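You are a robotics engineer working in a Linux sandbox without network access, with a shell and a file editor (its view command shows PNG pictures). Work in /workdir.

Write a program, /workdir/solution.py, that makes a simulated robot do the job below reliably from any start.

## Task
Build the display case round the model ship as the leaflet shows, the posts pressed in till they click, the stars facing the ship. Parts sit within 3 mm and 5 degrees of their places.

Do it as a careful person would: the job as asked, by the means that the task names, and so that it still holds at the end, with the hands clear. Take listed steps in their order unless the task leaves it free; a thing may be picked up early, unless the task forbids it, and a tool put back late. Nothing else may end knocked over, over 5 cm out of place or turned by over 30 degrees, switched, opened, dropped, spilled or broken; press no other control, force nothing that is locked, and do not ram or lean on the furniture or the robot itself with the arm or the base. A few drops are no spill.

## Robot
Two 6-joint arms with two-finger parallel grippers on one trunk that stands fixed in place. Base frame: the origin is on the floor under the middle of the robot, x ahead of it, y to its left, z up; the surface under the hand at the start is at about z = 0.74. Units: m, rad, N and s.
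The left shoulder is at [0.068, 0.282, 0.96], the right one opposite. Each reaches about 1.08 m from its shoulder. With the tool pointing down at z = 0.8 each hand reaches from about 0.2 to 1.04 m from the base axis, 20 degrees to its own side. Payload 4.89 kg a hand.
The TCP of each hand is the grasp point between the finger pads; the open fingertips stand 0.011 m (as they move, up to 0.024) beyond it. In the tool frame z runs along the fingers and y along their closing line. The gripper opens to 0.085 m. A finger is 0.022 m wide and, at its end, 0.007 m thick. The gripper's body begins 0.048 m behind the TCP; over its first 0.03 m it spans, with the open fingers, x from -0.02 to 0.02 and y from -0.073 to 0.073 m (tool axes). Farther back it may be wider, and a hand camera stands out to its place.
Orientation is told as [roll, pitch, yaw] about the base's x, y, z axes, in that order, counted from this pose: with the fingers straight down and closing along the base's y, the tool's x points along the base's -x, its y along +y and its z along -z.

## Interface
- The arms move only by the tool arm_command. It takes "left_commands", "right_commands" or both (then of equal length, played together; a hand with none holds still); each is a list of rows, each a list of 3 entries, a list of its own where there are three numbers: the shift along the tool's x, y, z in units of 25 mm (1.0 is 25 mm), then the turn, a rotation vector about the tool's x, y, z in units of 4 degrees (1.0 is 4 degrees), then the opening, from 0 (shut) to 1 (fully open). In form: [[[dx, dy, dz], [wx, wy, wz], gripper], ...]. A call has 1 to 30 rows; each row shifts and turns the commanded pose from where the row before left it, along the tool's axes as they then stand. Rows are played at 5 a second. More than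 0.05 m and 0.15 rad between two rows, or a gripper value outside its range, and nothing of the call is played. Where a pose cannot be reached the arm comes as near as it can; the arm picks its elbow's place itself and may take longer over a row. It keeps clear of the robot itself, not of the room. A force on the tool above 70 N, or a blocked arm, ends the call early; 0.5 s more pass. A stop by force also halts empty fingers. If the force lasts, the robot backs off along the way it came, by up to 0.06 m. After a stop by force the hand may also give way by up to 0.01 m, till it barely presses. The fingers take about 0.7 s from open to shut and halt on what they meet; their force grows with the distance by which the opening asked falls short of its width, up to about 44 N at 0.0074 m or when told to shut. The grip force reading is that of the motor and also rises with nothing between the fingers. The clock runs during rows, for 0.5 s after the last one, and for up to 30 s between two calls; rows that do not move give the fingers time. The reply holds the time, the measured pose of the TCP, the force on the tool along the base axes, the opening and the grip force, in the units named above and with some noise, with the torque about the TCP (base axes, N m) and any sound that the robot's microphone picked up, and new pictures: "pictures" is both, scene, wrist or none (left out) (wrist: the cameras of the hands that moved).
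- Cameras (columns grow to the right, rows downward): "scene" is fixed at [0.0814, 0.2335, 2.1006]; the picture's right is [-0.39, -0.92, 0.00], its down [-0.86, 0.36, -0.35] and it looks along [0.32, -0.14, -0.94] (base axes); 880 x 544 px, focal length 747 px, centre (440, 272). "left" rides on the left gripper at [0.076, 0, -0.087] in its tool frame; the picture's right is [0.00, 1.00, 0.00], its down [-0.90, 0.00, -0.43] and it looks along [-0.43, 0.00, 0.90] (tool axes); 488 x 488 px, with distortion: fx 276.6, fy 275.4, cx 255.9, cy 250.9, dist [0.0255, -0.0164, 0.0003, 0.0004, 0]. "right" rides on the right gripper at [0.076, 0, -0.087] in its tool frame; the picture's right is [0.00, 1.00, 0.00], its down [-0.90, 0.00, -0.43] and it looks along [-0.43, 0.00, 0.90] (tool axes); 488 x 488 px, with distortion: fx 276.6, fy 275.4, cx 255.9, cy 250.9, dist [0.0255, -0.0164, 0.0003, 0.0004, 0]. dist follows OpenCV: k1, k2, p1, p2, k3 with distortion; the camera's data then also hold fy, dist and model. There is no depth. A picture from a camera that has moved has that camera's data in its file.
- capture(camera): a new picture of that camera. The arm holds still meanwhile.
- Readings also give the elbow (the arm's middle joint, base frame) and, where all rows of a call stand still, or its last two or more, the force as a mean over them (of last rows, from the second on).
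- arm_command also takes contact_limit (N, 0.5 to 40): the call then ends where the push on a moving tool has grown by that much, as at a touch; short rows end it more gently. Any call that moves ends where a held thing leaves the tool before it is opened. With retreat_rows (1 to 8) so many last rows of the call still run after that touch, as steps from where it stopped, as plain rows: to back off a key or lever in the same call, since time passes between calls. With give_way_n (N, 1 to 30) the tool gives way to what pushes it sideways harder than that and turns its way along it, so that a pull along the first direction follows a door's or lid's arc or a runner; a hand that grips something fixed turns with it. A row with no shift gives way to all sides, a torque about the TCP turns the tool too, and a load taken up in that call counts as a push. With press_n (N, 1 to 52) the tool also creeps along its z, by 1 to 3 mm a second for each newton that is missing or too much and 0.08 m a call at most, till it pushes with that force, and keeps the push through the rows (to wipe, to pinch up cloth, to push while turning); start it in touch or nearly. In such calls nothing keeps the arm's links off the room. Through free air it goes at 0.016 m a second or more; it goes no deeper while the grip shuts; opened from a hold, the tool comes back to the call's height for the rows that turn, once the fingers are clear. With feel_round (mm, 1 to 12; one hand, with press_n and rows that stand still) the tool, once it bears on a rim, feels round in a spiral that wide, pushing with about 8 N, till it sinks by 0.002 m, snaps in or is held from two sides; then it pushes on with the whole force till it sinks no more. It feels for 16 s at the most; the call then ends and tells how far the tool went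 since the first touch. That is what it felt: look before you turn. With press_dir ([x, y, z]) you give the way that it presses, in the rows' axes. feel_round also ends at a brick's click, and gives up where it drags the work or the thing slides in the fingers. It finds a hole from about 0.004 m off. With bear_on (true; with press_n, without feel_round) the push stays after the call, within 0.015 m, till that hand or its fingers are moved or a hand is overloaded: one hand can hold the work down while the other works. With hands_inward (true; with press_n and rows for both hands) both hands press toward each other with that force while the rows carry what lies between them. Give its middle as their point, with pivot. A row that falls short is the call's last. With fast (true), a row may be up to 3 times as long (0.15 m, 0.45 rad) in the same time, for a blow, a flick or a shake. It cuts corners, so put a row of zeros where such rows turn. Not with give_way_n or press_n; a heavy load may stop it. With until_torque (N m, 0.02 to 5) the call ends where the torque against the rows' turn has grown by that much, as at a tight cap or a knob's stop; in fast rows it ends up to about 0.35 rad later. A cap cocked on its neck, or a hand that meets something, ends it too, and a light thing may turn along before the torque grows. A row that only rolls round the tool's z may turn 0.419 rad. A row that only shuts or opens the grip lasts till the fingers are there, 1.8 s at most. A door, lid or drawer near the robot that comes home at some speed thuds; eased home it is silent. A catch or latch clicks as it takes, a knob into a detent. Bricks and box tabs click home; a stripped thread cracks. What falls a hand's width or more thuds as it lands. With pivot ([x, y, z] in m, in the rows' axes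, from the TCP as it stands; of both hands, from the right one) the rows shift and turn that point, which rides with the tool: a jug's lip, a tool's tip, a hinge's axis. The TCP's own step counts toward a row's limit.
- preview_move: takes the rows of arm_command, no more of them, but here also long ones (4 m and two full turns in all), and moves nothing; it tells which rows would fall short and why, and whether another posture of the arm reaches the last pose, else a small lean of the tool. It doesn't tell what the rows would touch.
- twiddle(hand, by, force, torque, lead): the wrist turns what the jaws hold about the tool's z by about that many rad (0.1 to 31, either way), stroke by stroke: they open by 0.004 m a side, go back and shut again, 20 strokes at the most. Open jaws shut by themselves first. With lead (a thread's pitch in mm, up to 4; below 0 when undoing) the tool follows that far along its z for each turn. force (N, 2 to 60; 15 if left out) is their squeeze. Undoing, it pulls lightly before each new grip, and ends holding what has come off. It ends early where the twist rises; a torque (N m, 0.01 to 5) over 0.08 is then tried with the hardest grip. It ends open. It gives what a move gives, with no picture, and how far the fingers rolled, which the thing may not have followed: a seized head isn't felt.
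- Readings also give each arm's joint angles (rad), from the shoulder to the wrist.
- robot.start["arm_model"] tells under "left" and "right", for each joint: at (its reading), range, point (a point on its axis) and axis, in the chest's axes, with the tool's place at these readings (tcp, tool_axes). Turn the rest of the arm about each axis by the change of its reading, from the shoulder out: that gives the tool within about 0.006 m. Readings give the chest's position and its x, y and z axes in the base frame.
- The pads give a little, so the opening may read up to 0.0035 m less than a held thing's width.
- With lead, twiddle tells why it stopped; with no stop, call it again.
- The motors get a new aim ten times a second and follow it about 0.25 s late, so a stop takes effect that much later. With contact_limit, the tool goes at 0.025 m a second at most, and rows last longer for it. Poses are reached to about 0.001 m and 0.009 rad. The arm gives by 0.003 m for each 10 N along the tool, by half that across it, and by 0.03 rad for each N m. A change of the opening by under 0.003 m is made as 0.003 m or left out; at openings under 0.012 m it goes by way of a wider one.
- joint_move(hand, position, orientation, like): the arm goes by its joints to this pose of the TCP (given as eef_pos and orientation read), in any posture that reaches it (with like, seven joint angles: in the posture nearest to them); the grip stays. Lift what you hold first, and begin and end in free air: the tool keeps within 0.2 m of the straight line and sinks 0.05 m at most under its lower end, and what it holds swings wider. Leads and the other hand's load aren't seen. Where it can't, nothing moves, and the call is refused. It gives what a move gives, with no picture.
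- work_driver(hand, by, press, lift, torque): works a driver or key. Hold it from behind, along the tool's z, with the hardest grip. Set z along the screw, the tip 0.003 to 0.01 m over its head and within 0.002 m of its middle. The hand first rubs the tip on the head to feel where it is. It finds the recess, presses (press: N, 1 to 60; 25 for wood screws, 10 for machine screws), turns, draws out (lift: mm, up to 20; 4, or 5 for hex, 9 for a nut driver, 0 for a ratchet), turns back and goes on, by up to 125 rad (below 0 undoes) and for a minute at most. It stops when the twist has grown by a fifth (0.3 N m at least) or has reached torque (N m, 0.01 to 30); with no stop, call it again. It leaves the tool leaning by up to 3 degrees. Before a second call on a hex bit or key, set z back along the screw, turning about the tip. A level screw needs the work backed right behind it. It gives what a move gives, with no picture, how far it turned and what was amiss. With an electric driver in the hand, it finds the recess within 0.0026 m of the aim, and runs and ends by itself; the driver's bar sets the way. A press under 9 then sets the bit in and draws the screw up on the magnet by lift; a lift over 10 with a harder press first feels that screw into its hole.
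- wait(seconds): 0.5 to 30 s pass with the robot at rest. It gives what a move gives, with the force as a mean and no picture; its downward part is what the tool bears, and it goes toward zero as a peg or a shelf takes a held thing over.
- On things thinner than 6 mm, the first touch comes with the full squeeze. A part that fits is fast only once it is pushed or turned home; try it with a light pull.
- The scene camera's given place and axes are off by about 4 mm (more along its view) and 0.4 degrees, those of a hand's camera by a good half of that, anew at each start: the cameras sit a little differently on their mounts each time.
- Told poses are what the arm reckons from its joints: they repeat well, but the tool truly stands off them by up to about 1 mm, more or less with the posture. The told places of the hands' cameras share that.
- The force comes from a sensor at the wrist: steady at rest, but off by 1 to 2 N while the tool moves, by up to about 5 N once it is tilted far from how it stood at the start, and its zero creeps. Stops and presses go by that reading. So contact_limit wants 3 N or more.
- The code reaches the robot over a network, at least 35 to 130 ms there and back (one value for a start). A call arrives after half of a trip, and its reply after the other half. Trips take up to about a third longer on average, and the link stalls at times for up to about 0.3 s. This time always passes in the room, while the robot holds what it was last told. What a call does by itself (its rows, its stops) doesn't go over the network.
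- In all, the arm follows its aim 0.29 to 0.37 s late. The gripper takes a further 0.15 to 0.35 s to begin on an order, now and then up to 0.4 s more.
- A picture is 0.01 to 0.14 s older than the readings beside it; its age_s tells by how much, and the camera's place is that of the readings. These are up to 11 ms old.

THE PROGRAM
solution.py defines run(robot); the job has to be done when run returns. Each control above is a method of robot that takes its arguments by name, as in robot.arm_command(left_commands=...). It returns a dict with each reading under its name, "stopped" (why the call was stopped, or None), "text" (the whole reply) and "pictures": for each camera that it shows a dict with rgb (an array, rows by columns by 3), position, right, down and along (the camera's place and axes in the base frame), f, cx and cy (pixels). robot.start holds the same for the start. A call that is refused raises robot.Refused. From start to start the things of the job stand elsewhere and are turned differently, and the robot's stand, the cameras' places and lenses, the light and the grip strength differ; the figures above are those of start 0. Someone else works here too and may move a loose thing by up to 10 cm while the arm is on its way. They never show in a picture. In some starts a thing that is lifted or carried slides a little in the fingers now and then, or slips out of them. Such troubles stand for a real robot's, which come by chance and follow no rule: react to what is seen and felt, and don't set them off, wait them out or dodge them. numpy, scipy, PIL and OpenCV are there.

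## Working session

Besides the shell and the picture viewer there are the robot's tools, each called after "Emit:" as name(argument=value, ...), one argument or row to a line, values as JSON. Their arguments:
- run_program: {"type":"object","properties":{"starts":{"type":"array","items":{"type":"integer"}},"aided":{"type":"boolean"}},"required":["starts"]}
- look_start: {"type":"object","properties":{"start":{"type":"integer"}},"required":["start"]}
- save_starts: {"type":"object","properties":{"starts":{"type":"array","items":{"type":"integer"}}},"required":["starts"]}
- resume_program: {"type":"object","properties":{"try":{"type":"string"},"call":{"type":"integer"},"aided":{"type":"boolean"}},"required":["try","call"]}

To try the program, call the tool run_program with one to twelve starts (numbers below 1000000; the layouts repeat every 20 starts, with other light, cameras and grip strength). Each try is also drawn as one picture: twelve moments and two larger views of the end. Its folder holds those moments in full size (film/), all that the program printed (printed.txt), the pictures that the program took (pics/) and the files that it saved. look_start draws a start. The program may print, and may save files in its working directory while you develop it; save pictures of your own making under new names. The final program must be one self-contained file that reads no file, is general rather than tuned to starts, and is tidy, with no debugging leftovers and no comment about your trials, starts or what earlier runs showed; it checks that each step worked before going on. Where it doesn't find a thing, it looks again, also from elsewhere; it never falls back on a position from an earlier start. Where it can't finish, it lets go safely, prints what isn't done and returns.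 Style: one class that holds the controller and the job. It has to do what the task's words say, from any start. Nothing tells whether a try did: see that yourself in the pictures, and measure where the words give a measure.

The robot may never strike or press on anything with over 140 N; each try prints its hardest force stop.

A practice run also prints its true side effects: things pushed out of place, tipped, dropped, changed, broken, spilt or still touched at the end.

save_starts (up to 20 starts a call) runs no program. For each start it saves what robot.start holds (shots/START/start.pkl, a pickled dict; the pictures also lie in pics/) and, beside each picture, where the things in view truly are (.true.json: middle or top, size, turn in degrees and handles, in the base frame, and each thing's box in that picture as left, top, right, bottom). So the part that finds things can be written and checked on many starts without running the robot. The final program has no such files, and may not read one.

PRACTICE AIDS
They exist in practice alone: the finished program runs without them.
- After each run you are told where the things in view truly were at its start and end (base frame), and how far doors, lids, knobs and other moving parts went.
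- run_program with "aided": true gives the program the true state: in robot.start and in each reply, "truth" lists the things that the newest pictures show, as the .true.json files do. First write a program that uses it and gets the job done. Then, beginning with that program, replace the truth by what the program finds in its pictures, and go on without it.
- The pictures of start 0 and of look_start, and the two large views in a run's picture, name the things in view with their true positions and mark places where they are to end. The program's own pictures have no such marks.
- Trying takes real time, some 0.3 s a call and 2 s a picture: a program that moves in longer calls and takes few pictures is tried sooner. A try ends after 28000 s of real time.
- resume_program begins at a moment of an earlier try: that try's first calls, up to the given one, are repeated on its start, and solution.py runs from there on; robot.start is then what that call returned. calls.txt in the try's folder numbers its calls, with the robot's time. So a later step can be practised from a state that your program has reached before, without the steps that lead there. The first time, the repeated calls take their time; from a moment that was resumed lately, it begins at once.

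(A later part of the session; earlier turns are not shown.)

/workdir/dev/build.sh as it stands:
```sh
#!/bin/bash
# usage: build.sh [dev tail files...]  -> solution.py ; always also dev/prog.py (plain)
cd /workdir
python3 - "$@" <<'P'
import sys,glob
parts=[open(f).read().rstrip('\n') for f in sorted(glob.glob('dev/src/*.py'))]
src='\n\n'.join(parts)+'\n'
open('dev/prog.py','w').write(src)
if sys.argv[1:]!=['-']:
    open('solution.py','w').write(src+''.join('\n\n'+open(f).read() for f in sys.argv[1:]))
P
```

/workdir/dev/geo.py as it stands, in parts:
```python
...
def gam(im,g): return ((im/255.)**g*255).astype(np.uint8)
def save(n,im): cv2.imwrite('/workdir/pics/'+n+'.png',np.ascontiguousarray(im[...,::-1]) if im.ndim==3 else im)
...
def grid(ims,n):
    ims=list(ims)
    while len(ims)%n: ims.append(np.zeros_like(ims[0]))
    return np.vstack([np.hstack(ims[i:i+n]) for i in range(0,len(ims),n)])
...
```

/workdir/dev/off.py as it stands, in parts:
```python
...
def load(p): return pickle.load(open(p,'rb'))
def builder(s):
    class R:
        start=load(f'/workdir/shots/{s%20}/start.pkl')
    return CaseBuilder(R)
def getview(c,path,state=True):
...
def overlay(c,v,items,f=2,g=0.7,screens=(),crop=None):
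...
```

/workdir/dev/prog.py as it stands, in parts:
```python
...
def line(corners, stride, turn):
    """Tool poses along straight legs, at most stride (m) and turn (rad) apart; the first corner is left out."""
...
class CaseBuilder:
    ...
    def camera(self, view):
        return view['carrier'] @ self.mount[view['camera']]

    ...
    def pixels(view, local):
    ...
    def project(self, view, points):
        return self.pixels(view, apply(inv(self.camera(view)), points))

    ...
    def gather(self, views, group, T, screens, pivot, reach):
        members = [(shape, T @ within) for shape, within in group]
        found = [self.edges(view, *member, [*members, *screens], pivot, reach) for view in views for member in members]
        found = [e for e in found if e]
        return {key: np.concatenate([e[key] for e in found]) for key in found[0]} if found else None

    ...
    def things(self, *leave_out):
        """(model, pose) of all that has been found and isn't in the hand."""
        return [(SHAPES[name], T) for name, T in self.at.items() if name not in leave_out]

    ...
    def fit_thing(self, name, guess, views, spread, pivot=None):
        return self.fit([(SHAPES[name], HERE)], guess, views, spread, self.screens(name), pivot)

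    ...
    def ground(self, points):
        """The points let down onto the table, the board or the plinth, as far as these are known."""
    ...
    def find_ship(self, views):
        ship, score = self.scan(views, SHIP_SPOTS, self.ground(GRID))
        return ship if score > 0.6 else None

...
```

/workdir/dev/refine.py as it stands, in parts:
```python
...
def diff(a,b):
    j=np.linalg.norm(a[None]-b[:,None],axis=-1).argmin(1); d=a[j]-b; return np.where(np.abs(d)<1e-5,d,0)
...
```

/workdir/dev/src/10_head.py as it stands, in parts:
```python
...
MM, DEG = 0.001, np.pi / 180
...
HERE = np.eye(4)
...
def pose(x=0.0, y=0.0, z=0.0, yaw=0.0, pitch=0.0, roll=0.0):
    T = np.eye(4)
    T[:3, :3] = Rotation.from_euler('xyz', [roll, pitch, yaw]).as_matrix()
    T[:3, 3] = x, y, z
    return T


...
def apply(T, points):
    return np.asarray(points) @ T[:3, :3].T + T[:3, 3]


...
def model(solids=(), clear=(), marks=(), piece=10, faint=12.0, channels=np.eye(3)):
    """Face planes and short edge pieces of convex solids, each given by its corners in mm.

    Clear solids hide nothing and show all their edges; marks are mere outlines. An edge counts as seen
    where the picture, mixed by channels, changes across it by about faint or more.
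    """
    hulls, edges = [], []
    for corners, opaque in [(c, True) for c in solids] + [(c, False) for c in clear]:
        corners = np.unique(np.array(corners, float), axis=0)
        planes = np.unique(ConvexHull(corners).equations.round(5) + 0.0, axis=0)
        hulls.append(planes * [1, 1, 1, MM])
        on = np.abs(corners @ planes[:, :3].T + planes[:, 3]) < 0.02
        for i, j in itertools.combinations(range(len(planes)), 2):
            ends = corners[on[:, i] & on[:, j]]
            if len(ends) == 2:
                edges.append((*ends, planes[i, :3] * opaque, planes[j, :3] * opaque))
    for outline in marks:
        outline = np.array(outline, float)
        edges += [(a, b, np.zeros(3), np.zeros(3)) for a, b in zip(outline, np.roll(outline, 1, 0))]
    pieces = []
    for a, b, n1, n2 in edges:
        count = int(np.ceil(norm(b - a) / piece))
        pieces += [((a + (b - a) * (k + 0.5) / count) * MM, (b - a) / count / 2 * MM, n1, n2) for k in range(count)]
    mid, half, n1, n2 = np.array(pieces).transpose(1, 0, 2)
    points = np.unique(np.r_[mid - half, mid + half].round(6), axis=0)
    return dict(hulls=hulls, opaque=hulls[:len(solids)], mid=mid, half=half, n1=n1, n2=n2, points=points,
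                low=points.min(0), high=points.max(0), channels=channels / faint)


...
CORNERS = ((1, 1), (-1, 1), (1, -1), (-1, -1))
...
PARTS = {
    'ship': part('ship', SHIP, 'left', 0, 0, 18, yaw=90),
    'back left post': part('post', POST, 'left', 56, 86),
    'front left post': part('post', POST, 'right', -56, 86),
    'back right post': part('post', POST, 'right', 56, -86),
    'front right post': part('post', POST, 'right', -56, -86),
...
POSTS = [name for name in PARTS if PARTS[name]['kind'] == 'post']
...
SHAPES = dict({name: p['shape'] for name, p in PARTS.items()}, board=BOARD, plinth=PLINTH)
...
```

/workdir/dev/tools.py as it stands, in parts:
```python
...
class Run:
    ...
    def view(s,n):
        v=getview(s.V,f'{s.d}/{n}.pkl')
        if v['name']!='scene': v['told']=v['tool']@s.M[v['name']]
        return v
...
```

View /workdir/pics/a.png

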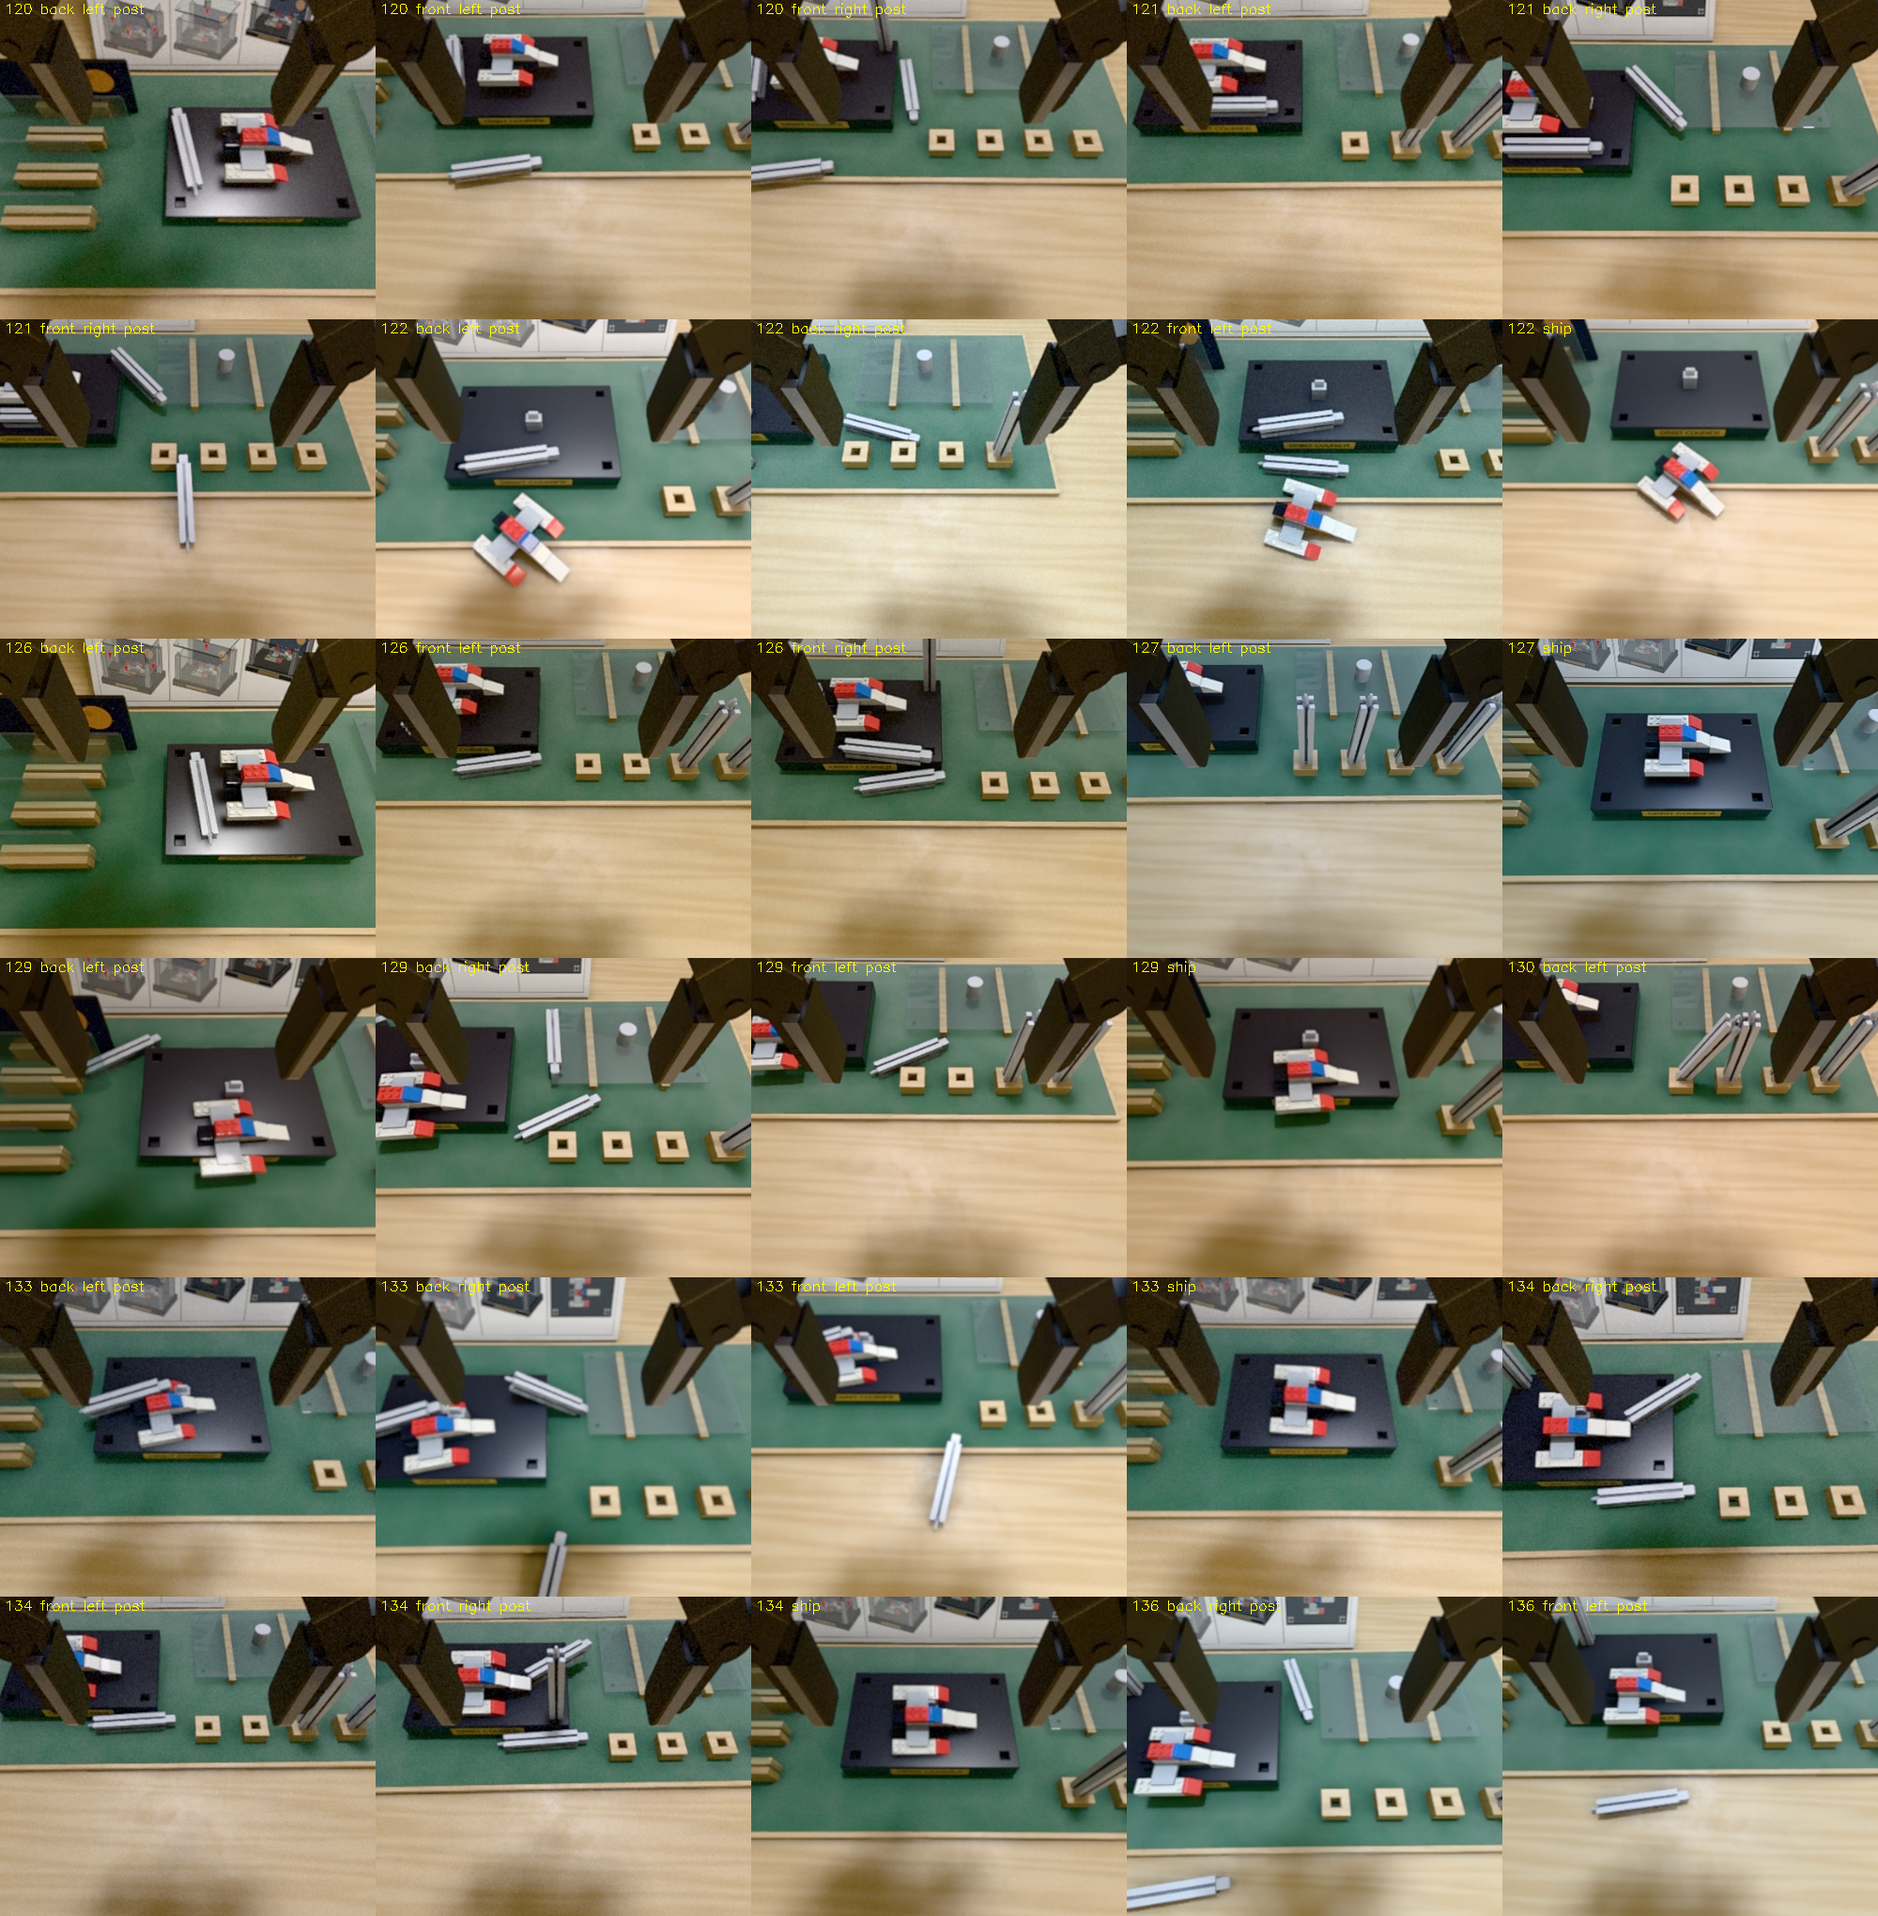

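```bash
cd /workdir/dev; cat > f1.py <<'E'
from off import *
import time
def segs(v,ch,scale,quant):
    im=np.log(v['rgb']@np.array(ch,np.float32)+10); im=np.uint8(np.clip((im-2.3)*77,0,255))
    L=cv2.createLineSegmentDetector(cv2.LSD_REFINE_STD,scale,0.6,quant).detect(im)[0].reshape(-1,2,2)
    return L[norm(L[:,1]-L[:,0],axis=1)>14]
ims=[]
for s,name,k in ((106,'left_panel',1),(114,'front_panel',0),(103,'right_panel',0)):
    r=glob.glob(f'/workdir/runs/013_start{s}')[0]; d=load(f'{r}/drop_{name}.pkl'); c=builder(s); v=getview(c,f"{r}/v{d['views'][k]:03d}.pkl")
    for ch,scale,quant in (((0,0,0),0,0),((.5,.1,.4),0.6,1.0),((.5,.1,.4),0.5,0.6)):
        im=cv2.resize(gam(v['rgb'],0.7),None,fx=1.4,fy=1.4,interpolation=cv2.INTER_CUBIC)
        if scale:
            L=segs(v,ch,scale,quant); print(len(L))
            for a,b in L: cv2.line(im,tuple(np.int32(a*1.4)),tuple(np.int32(b*1.4)),(255,0,255),1)
        ims.append(im[::-1,::-1][60:560,40:660])
save('a',grid(ims,3))
E
python3 f1.py
```

```text
202
348
240
302
276
385
```

View /workdir/pics/a.png

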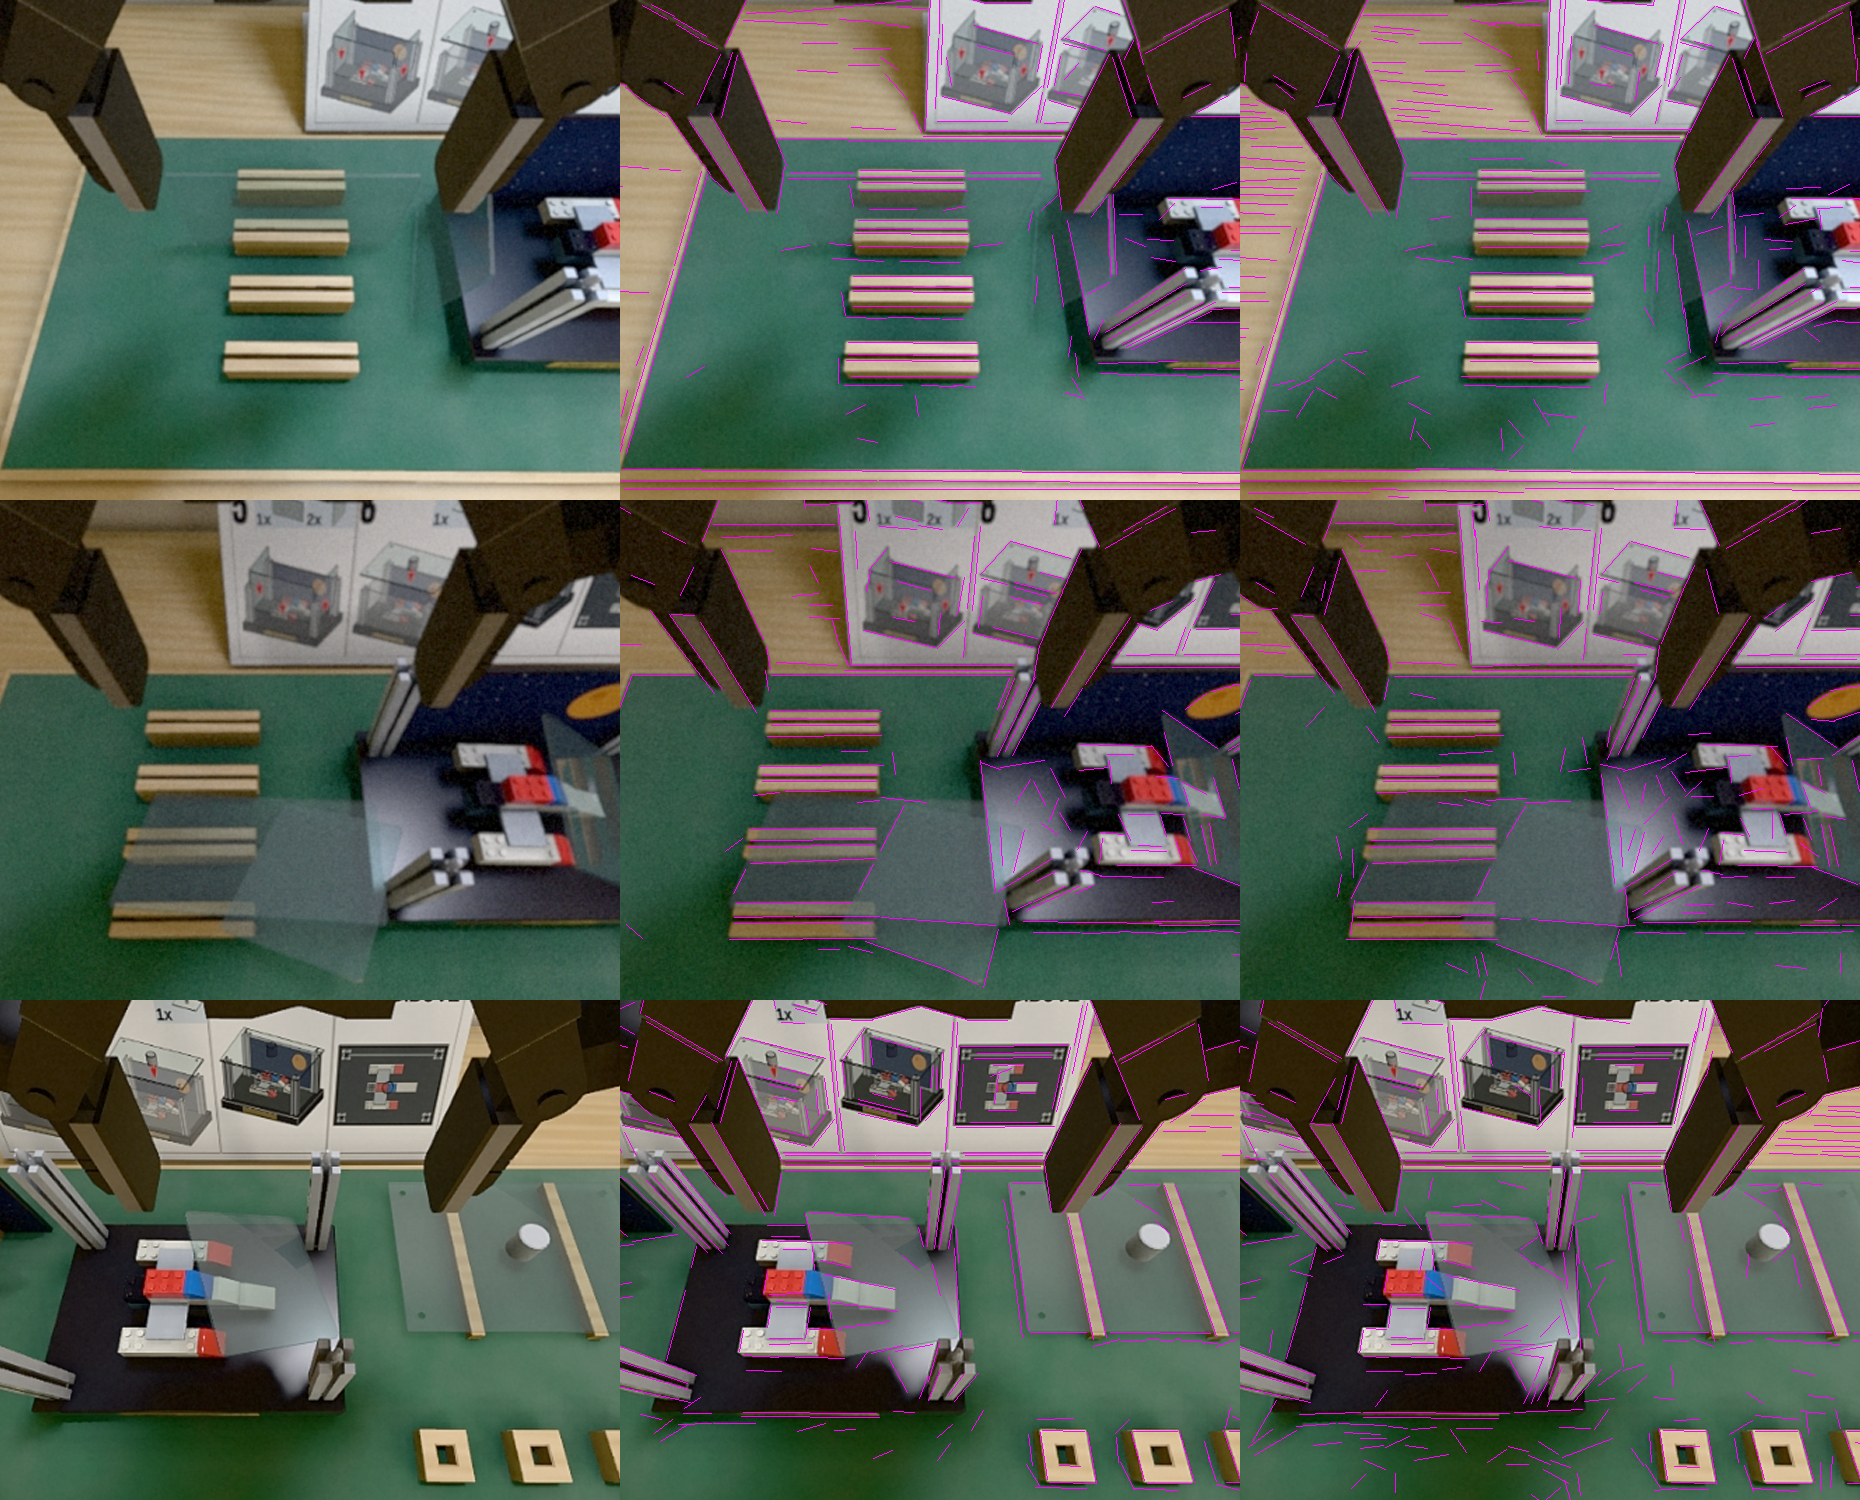

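```bash
cd /workdir/dev; cat > f2.py <<'E'
from off import *
import time, sys
BODY={'post':(8,8,0,90),'starry panel':(1.5,82,0,90),'front panel':(1.5,82,0,90),'left panel':(1.5,52,0,90),'right panel':(1.5,52,0,90),'cover':(68,98,0,3)}
def body(name): return BODY.get(name) or BODY['post']
class B(CaseBuilder):
    def mark_lines(self, view, name):
        """Straight edges of a view: rays to their ends, and a map by direction of where new ones run."""
        grey = np.uint8(np.clip(77 * np.log(view['rgb'] @ [0.05, 0.01, 0.04] + 1), 0, 255))
        ends = cv2.createLineSegmentDetector(cv2.LSD_REFINE_STD, 0.6, 0.6, 1.0).detect(grey)[0].reshape(-1, 2, 2)
        ends = ends[norm(ends[:, 1] - ends[:, 0], axis=1) > 12]
        known = self.gather([view], [(shape, T) for shape, T in self.things(name)], HERE, (), HERE, 1)
        old = np.stack([known['uv'] - known['tangent'], known['uv'] + known['tangent']], 1)
        marks = np.full((12, *grey.shape), -0.5, np.float32)
        for lines, value, thickness in ((ends, 0.5, 5), (ends, 1, 2), (old, 0, 4)):
            for (a, b), k in zip(np.rint(lines).astype(int), self.direction(lines[:, 1] - lines[:, 0])):
                for near in (k - 1, k, k + 1):
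                    cv2.line(marks[near % 12], a, b, value, thickness)
        for shape, T in view['screens']:
            for corners in shape['solids']:
                outline = cv2.convexHull(np.int32(self.project(view, apply(T, corners))))
                for layer in marks:
                    cv2.fillConvexPoly(layer, outline, 0)
        marks[:, [0, -1]] = marks[:, :, [0, -1]] = 0
        view['marks'] = marks
        ends = ends[self.marked(view, ends[:, :1] + np.linspace(0, 1, 6)[:, None] * (ends[:, 1:] - ends[:, :1])).mean(-1) > 0.5]
        K = np.r_[np.c_[np.diag(view['focal']), view['centre']], [[0, 0, 1]]]
        rays = cv2.convertPointsToHomogeneous(cv2.undistortPoints(ends.reshape(-1, 1, 2), K, view['dist']))
        return rays.reshape(-1, 2, 3) @ self.camera(view)[:3, :3].T

    @staticmethod
    def direction(run):
        return np.rint(np.arctan2(run[..., 1], run[..., 0]) * 12 / np.pi).astype(int) % 12

    def marked(self, view, uv):
        """The marks under the pieces of polylines given in pixels."""
        u, v = np.moveaxis(np.rint((uv[..., 1:, :] + uv[..., :-1, :]) / 2).astype(int), -1, 0)
        _, rows, columns = view['marks'].shape
        return view['marks'][self.direction(np.diff(uv, axis=-2)), np.clip(v, 0, rows - 1), np.clip(u, 0, columns - 1)]

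    def evidence(self, views, polylines):
        return np.mean([self.marked(view, self.project(view, polylines)).reshape(len(polylines), -1).mean(1) for view in views], axis=0)

    def new_lines(self, views, name):
        rays = [self.mark_lines(view, name) for view in views]
        eyes = [self.camera(view)[:3, 3] for view in views]
        lines = []
        for a, b in itertools.permutations(range(len(views)), 2):
            normals = np.cross(rays[b][:, 0], rays[b][:, 1])
            depth = (normals @ (eyes[b] - eyes[a]))[:, None, None] / np.einsum('bk,aek->bae', normals, rays[a])
            lines.append((eyes[a] + depth[..., None] * rays[a]).reshape(-1, 2, 3))
        lines = np.concatenate(lines)
        length, height = norm(lines[:, 1] - lines[:, 0], axis=1), (lines - self.ground(lines))[..., 2]
        keep = (length > 0.025) & (length < 0.2) & (height.min(1) > -0.005) & (height.max(1) < 0.17)
        lines, length = lines[keep], length[keep]
        merit = self.evidence(views, np.linspace(lines[:, 0], lines[:, 1], 8, axis=1)) * np.sqrt(length)
        best = []
        for line in lines[np.argsort(-merit)[:600]]:
            if all(norm(np.cross(line - b[0], b[1] - b[0]), axis=1).max() > 0.004 * norm(b[1] - b[0]) for b in best):
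                best.append(line)
        return np.array(best[:30])

    def find_fallen(self, name, views):
        hx, hy, z0, z1 = body(name)
        half, middle = np.array([hx, hy, (z1 - z0) / 2]) * MM, pose(z=(z0 + z1) / 2 * MM)
        axes = [k for k in range(3) if half[k] > 0.02]
        signs = lambda k: {tuple(np.roll((0, a, b), k) * (half > 0.002)) for a, b in CORNERS}
        wires = np.array([(np.array(s) + np.linspace(-1, 1, 7)[:, None] * np.eye(3)[k]) * half for k in axes for s in signs(k)])
        lines = self.new_lines(views, name); self.lines = lines
        count = 60000
        ends = lines[self.random.integers(len(lines), size=count)]
        run = (ends[:, 1] - ends[:, 0]) * self.random.choice((1, -1), (count, 1))
        k = self.random.choice(axes, count)
        along = run / norm(run, axis=1, keepdims=True)
        side = np.cross(along, self.random.normal(size=(count, 3)))
        side /= norm(side, axis=1, keepdims=True)
        frame = np.stack([along, side, np.cross(along, side)], 1)
        R = np.take_along_axis(frame, ((np.arange(3) - k[:, None]) % 3)[..., None], 1).transpose(0, 2, 1)
        spot = np.tile(half, (count, 1))
        spot[np.arange(count), k] = self.random.uniform(-1, 1, count) * (np.maximum(half[k] - norm(run, axis=1) / 2, 0) + 0.004)
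        p = ends.mean(1) - (R @ spot[..., None])[..., 0]
        for rounds, size in ((0, 3), (1, 2), (2, 1), (3, 0.5), (4, 0)):
            points = (wires.reshape(-1, 3) @ R.transpose(0, 2, 1)) + p[:, None]
            sunk = (self.ground(points) - points)[..., 2].max(1)
            ok = sunk < 0.006
            R, p = R[ok], p[ok]
            score = self.evidence(views, points[ok].reshape(-1, *wires.shape))
            order = np.argsort(-score)[:3000]
            corners = points[ok][order]; feature = np.c_[p[order], (corners - p[order][:, None]).std(1), np.einsum('npi,npi->ni', corners - p[order][:, None], np.roll(corners - p[order][:, None], 1, 2)) / corners.shape[1] / half.max()]
            keep, free = [], np.ones(len(order), bool)
            while free.any() and len(keep) < (60 if size else 6):
                i = free.argmax(); keep.append(order[i]); free &= norm(feature - feature[i], axis=1) > 0.006
            R, p, score = R[keep], p[keep], score[keep]
            if size:
                n = 100; noise = self.random.normal(size=(len(p), n, 6)) * size * MM; noise[:, 0] = 0
                arm = np.sqrt((half ** 2).sum() - half ** 2)
                R = (R[:, None] @ Rotation.from_rotvec((noise[..., 3:] / arm).reshape(-1, 3)).as_matrix().reshape(len(p), n, 3, 3)).reshape(-1, 3, 3)
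                p = (p[:, None] + noise[..., :3]).reshape(-1, 3)
        out = []
        for Ri, pi, sc in zip(R, p, score):
            T = np.eye(4); T[:3, :3] = Ri; T[:3, 3] = pi
            for flip in ((0, 1) if name in POSTS or name == 'cover' else (0,)):
                G = T @ pose(roll=np.pi * flip)
                F, q = self.fit_thing(name, G @ inv(middle), views, (2, 2, 4 if name in POSTS else 2, 2, 2, 10 if name in POSTS else 2), G)
                out.append((q, sc, self.evidence(views, apply(F @ middle, wires)[None])[0], F))
        return out
def centre(name,T): sh=SHAPES[name]; return apply(T,(sh['low']+sh['high'])/2)
TN={'ship':'model ship','post':'corner post','cover':'clear cover'}
def tname(name): return TN.get(PARTS[name]['kind']) or {'starry panel': name, 'front panel': 'long clear panel'}.get(name, 'short clear panel')
def cases(pat):
    for r in sorted(glob.glob(f'/workdir/runs/{pat}')):
        ds=sorted((load(p) for p in glob.glob(r+'/drop_*.pkl')),key=lambda d:d['views'][0])
        yield r,int(r.rsplit('start',1)[1]),ds
if __name__=='__main__':
    res={}; nv=int(sys.argv[2])
    for r,s,ds in cases(sys.argv[1]):
        class R: start=load(f'/workdir/shots/{s%20}/start.pkl')
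        c=B(R); found={}
        for d in ds:
            name=d['name']; views=[getview(c,f"{r}/v{n:03d}.pkl") for n in d['views'][:-1][:nv]]; c.at=dict(d['at'],**found); c.held=None
            if name=='ship':
                T=c.find_ship(views); T,q=max((c.fit_thing('ship',T,views,(6,6,6,8,8,5)) for k in range(4)),key=lambda f:f[1]); out=[(q,0,0,T)]; t0=time.time()
            else:
                t0=time.time(); out=c.find_fallen(name,views)
            out.sort(key=lambda o:-(o[0]+o[2]))
            def err(T): return min(norm(centre(name,T)-[0,0,0.0025]-t['centre']) for t in d['truth'] if t['name']==tname(name))/MM
            print(s,f'{name:17s}',len(views),f'{time.time()-t0:4.1f}s',' | '.join(f'q{q:.2f} e{e:.2f} err{err(T):4.0f}' for q,sc,e,T in out[:4]), 'best err %.0f'%min(err(o[3]) for o in out),flush=True)
            found[name]=out[0][3]; res[s,name]=out[0][3]
    pickle.dump(res,open(f'found_{sys.argv[1][:3]}.pkl','wb'))
E
python3 - <<'E'
p='/workdir/dev/src/10_head.py'; s=open(p).read()
s=s.replace("    return dict(hulls=hulls, opaque=hulls[:len(solids)], mid","    return dict(solids=[np.array(corners) * MM for corners in solids],\n                hulls=hulls, opaque=hulls[:len(solids)], mid")
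open(p,'w').write(s)
E
./build.sh -; export OMP_NUM_THREADS=1 OPENBLAS_NUM_THREADS=1; (timeout 550 python3 f2.py '013_*' 4 > o13.txt 2>&1 &) ; timeout 550 python3 f2.py '014_*' 4 > o14.txt 2>&1; sleep 5; cat o13.txt o14.txt
```

```text
100 starry panel      4  5.0s q0.85 e0.57 err   2 | q0.85 e0.56 err   2 | q0.60 e0.58 err  42 | q0.51 e0.53 err  45 best err 2
100 right panel       4  3.6s q0.89 e0.70 err   1 | q0.89 e0.66 err   1 | q0.75 e0.50 err 283 | q0.78 e0.46 err 278 best err 1
100 left panel        4  4.2s q0.92 e0.56 err   1 | q0.58 e0.32 err  39 | q0.52 e0.34 err  48 | q0.48 e0.36 err  43 best err 1
100 front panel       4  4.0s q0.78 e0.47 err 154 | q0.77 e0.43 err 156 | q0.78 e0.41 err 151 | q0.77 e0.41 err 158 best err 148
100 cover             4  6.1s q0.56 e0.25 err 263 | q0.54 e0.27 err 283 | q0.53 e0.23 err 270 | q0.49 e0.27 err 242 best err 238
101 left panel        4  4.9s q0.88 e0.44 err 138 | q0.78 e0.41 err 132 | q0.68 e0.52 err 125 | q0.72 e0.47 err 146 best err 125
101 front panel       4  3.8s q0.55 e0.39 err 151 | q0.58 e0.33 err 155 | q0.52 e0.32 err  73 | q0.53 e0.25 err  64 best err 46
101 cover             4  6.8s q0.87 e0.74 err   3 | q0.86 e0.74 err   3 | q0.86 e0.74 err   3 | q0.86 e0.74 err   3 best err 3
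103 starry panel      4  4.9s q0.84 e0.56 err   2 | q0.84 e0.48 err   3 | q0.63 e0.56 err   5 | q0.57 e0.41 err 133 best err 2
103 right panel       4  4.8s q0.80 e0.41 err 143 | q0.72 e0.46 err 111 | q0.79 e0.38 err 145 | q0.72 e0.41 err 113 best err 111
103 left panel        4  4.5s q0.81 e0.54 err   3 | q0.58 e0.39 err  73 | q0.54 e0.41 err  76 | q0.55 e0.38 err  72 best err 3
103 front panel       4  3.6s q0.85 e0.56 err   2 | q0.84 e0.54 err   2 | q0.55 e0.45 err  76 | q0.55 e0.42 err  79 best err 2
103 cover             4  6.3s q0.68 e0.27 err 191 | q0.64 e0.27 err 167 | q0.64 e0.27 err 165 | q0.62 e0.28 err 186 best err 165
106 left panel        4  4.2s q0.71 e0.37 err 117 | q0.75 e0.29 err 118 | q0.75 e0.29 err 122 | q0.77 e0.24 err 117 best err 111
106 front panel       4  4.4s q0.68 e0.26 err 206 | q0.69 e0.18 err 189 | q0.54 e0.12 err 194 | q0.43 e0.08 err 192 best err 188
106 cover             4  6.4s q0.85 e0.71 err   1 | q0.85 e0.71 err   1 | q0.85 e0.71 err   1 | q0.85 e0.71 err   1 best err 1
107 starry panel      4  5.0s q0.52 e0.67 err  26 | q0.52 e0.54 err  33 | q0.45 e0.60 err  31 | q0.55 e0.44 err  31 best err 25
107 right panel       4  3.8s q0.46 e0.41 err  76 | q0.45 e0.31 err 123 | q0.43 e0.30 err 115 | q0.43 e0.30 err 123 best err 76
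110 right panel       4  4.5s q0.44 e0.27 err 171 | q0.47 e0.19 err 171 | q0.41 e0.09 err 132 | q0.39 e0.08 err 133 best err 132
110 left panel        4  4.4s q0.93 e0.51 err 137 | q0.93 e0.48 err 141 | q0.93 e0.48 err 133 | q0.93 e0.43 err 141 best err 133
110 front panel       4  4.1s q0.92 e0.46 err   3 | q0.91 e0.45 err   2 | q0.91 e0.45 err   2 | q0.90 e0.44 err   2 best err 2
110 cover             4  6.3s q0.54 e0.24 err 213 | q0.54 e0.22 err 208 | q0.51 e0.22 err 193 | q0.54 e0.18 err 224 best err 186
113 right panel       4  5.8s q0.90 e0.43 err   2 | q0.87 e0.46 err   3 | q0.86 e0.45 err   3 | q0.73 e0.41 err   2 best err 2
113 left panel        4  4.2s q0.78 e0.34 err 131 | q0.75 e0.32 err 133 | q0.75 e0.32 err 137 | q0.43 e0.36 err 137 best err 131
113 front panel       4  3.7s q0.69 e0.23 err 208 | q0.61 e0.23 err 195 | q0.52 e0.31 err 168 | q0.48 e0.32 err 170 best err 138
113 cover             4  5.3s q0.59 e0.25 err 164 | q0.53 e0.26 err 142 | q0.55 e0.18 err 161 | q0.54 e0.17 err 178 best err 130
114 right panel       4  6.2s q0.71 e0.52 err   3 | q0.73 e0.31 err 160 | q0.65 e0.35 err 172 | q0.73 e0.28 err 158 best err 3
114 left panel        4  4.7s q0.83 e0.42 err 179 | q0.68 e0.57 err 185 | q0.78 e0.45 err 171 | q0.73 e0.49 err 175 best err 171
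114 front panel       4  4.3s q0.50 e0.29 err 166 | q0.51 e0.23 err 181 | q0.52 e0.21 err 157 | q0.43 e0.20 err 139 best err 130
114 cover             4  5.6s q0.87 e0.80 err   3 | q0.87 e0.80 err   3 | q0.87 e0.80 err   3 | q0.86 e0.79 err   4 best err 3
116 left panel        4  4.5s q0.50 e0.41 err 136 | q0.59 e0.32 err 141 | q0.53 e0.37 err 141 | q0.54 e0.31 err 143 best err 136
116 front panel       4  3.9s q0.77 e0.27 err 143 | q0.66 e0.32 err 141 | q0.62 e0.31 err 152 | q0.61 e0.32 err 138 best err 137
116 cover             4  7.7s q0.54 e0.22 err 196 | q0.50 e0.20 err 210 | q0.49 e0.20 err 193 | q0.50 e0.19 err 192 best err 169
118 starry panel      4  4.5s q0.69 e0.40 err 162 | q0.54 e0.54 err 155 | q0.45 e0.53 err 154 | q0.71 e0.26 err 164 best err 144
120 back left post    4  5.9s q0.76 e0.77 err   5 | q0.67 e0.75 err   4 | q0.53 e0.69 err   4 | q0.60 e0.59 err  20 best err 4
120 front left post   4  5.1s q0.82 e0.61 err   3 | q0.78 e0.64 err   4 | q0.76 e0.62 err   4 | q0.69 e0.69 err   4 best err 3
120 front right post  4  5.5s q0.83 e0.71 err   4 | q0.79 e0.71 err   4 | q0.77 e0.72 err   4 | q0.70 e0.73 err   4 best err 4
121 back left post    4  4.8s q0.75 e0.68 err   4 | q0.71 e0.68 err   6 | q0.70 e0.62 err  13 | q0.74 e0.57 err  11 best err 1
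121 back right post   4  6.1s q0.83 e0.78 err   2 | q0.81 e0.76 err   3 | q0.73 e0.79 err   4 | q0.78 e0.72 err   2 best err 2
121 front right post  4  5.1s q0.85 e0.82 err   1 | q0.84 e0.77 err   1 | q0.83 e0.77 err   1 | q0.72 e0.77 err   4 best err 1
122 ship              4  0.0s q0.92 e0.00 err   4 best err 4
122 back left post    4  6.2s q0.73 e0.64 err   3 | q0.71 e0.61 err   6 | q0.69 e0.61 err   7 | q0.67 e0.60 err   8 best err 3
122 front left post   4  5.7s q0.66 e0.79 err   8 | q0.74 e0.68 err   2 | q0.71 e0.70 err   9 | q0.63 e0.76 err   5 best err 2
122 back right post   4  5.5s q0.76 e0.82 err   6 | q0.77 e0.80 err   5 | q0.75 e0.81 err   7 | q0.75 e0.81 err   2 best err 2
126 back left post    4  4.9s q0.88 e0.69 err   3 | q0.88 e0.68 err   2 | q0.78 e0.65 err   4 | q0.52 e0.70 err  13 best err 2
126 front left post   4  6.7s q0.74 e0.84 err   8 | q0.73 e0.85 err   7 | q0.75 e0.82 err   9 | q0.72 e0.85 err   7 best err 7
126 front right post  4  6.1s q0.91 e0.63 err   4 | q0.82 e0.68 err   5 | q0.88 e0.58 err   5 | q0.84 e0.60 err   6 best err 4
127 ship              4  0.0s q0.95 e0.00 err   5 best err 5
127 back left post    4  5.8s q0.80 e0.38 err   4 | q0.58 e0.53 err   7 | q0.57 e0.51 err  10 | q0.67 e0.38 err   5 best err 3
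129 ship              4  0.0s q0.83 e0.00 err   2 best err 2
129 back left post    4  6.6s q0.82 e0.78 err   6 | q0.80 e0.77 err   6 | q0.80 e0.77 err   5 | q0.80 e0.76 err   7 best err 5
129 front left post   4  7.0s q0.84 e0.79 err   7 | q0.83 e0.78 err   5 | q0.84 e0.76 err   5 | q0.81 e0.79 err   6 best err 5
129 back right post   4  8.3s q0.77 e0.68 err   3 | q0.73 e0.65 err   4 | q0.69 e0.69 err   2 | q0.80 e0.55 err   3 best err 2
130 back left post    4  4.9s q0.93 e0.62 err   1 | q0.90 e0.60 err   1 | q0.87 e0.61 err   2 | q0.82 e0.66 err   8 best err 1
133 ship              4  0.0s q0.88 e0.00 err   5 best err 5
133 back left post    4  4.6s q0.75 e0.54 err   6 | q0.76 e0.51 err   6 | q0.67 e0.58 err   6 | q0.73 e0.49 err   7 best err 3
133 front left post   4  5.7s q0.83 e0.81 err   5 | q0.82 e0.81 err   5 | q0.81 e0.80 err   5 | q0.74 e0.85 err   4 best err 4
133 back right post   4  5.1s q0.74 e0.57 err   6 | q0.54 e0.70 err   7 | q0.65 e0.56 err   8 | q0.63 e0.55 err  12 best err 4
134 ship              4  0.0s q0.87 e0.00 err   4 best err 4
134 front left post   4  6.1s q0.73 e0.83 err   8 | q0.73 e0.79 err  10 | q0.64 e0.82 err   8 | q0.81 e0.64 err   1 best err 1
134 back right post   4  7.1s q0.82 e0.85 err   2 | q0.80 e0.83 err   4 | q0.81 e0.79 err   4 | q0.80 e0.79 err   3 best err 2
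134 front right post  4  5.5s q0.77 e0.52 err 150 | q0.77 e0.32 err 151 | q0.63 e0.38 err   7 | q0.49 e0.52 err   5 best err 5
136 ship              4  0.0s q0.94 e0.00 err   4 best err 4
136 front left post   4  6.0s q0.90 e0.87 err   2 | q0.91 e0.85 err   2 | q0.91 e0.85 err   2 | q0.80 e0.86 err   3 best err 2
136 back right post   4  6.1s q0.79 e0.75 err   3 | q0.80 e0.70 err   3 | q0.76 e0.74 err   3 | q0.72 e0.73 err   3 best err 2
136 front right post  4  7.2s q0.78 e0.85 err   4 | q0.76 e0.86 err   4 | q0.67 e0.87 err   5 | q0.76 e0.77 err   7 best err 4
```

```bash
cd /workdir/dev; cat > f3.py <<'E'
import sys
M=__import__(sys.argv[1]); globals().update(vars(M))
ims=[]
for a in sys.argv[2:]:
    s,name=a.split(':'); s=int(s); r=glob.glob(f'/workdir/runs/01[34]_start{s}')[0]; d=load(f'{r}/drop_{name}.pkl'); name=d['name']
    class R: start=load(f'/workdir/shots/{s%20}/start.pkl')
    c=B(R); views=[getview(c,f"{r}/v{n:03d}.pkl") for n in d['views'][:-1][:4]]; c.at=dict(d['at']); c.held=None
    out=c.find_fallen(name,views); out.sort(key=lambda o:-(o[0]+o[2])); v=views[0]
    for k in range(2):
        v=views[k*2]
        im=overlay(c,v,[(SHAPES[name],out[0][3])],f=1.3)[::-1,::-1].copy()
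        for l in c.lines[:30]:
            p=c.project(v,l)*1.3; cv2.line(im,np.int32(p[0]),np.int32(p[1]),(255,0,0),1)
        for t in d['truth']:
            if t['name']==tname(name): cv2.circle(im,np.int32(c.project(v,np.array(t['centre']))*1.3),4,(0,255,255),2)
        ims.append(im[::-1,::-1][50:550])
    m=v['marks'].max(0); ims.append(cv2.resize(np.uint8(np.dstack([(m+0.5)/1.5*255]*3)),im.shape[1::-1])[::-1,::-1][50:550])
save('a',grid(ims,3))
E
python3 f3.py f2 101:left_panel 103:cover 110:right_panel
```

```text
(no output)
```

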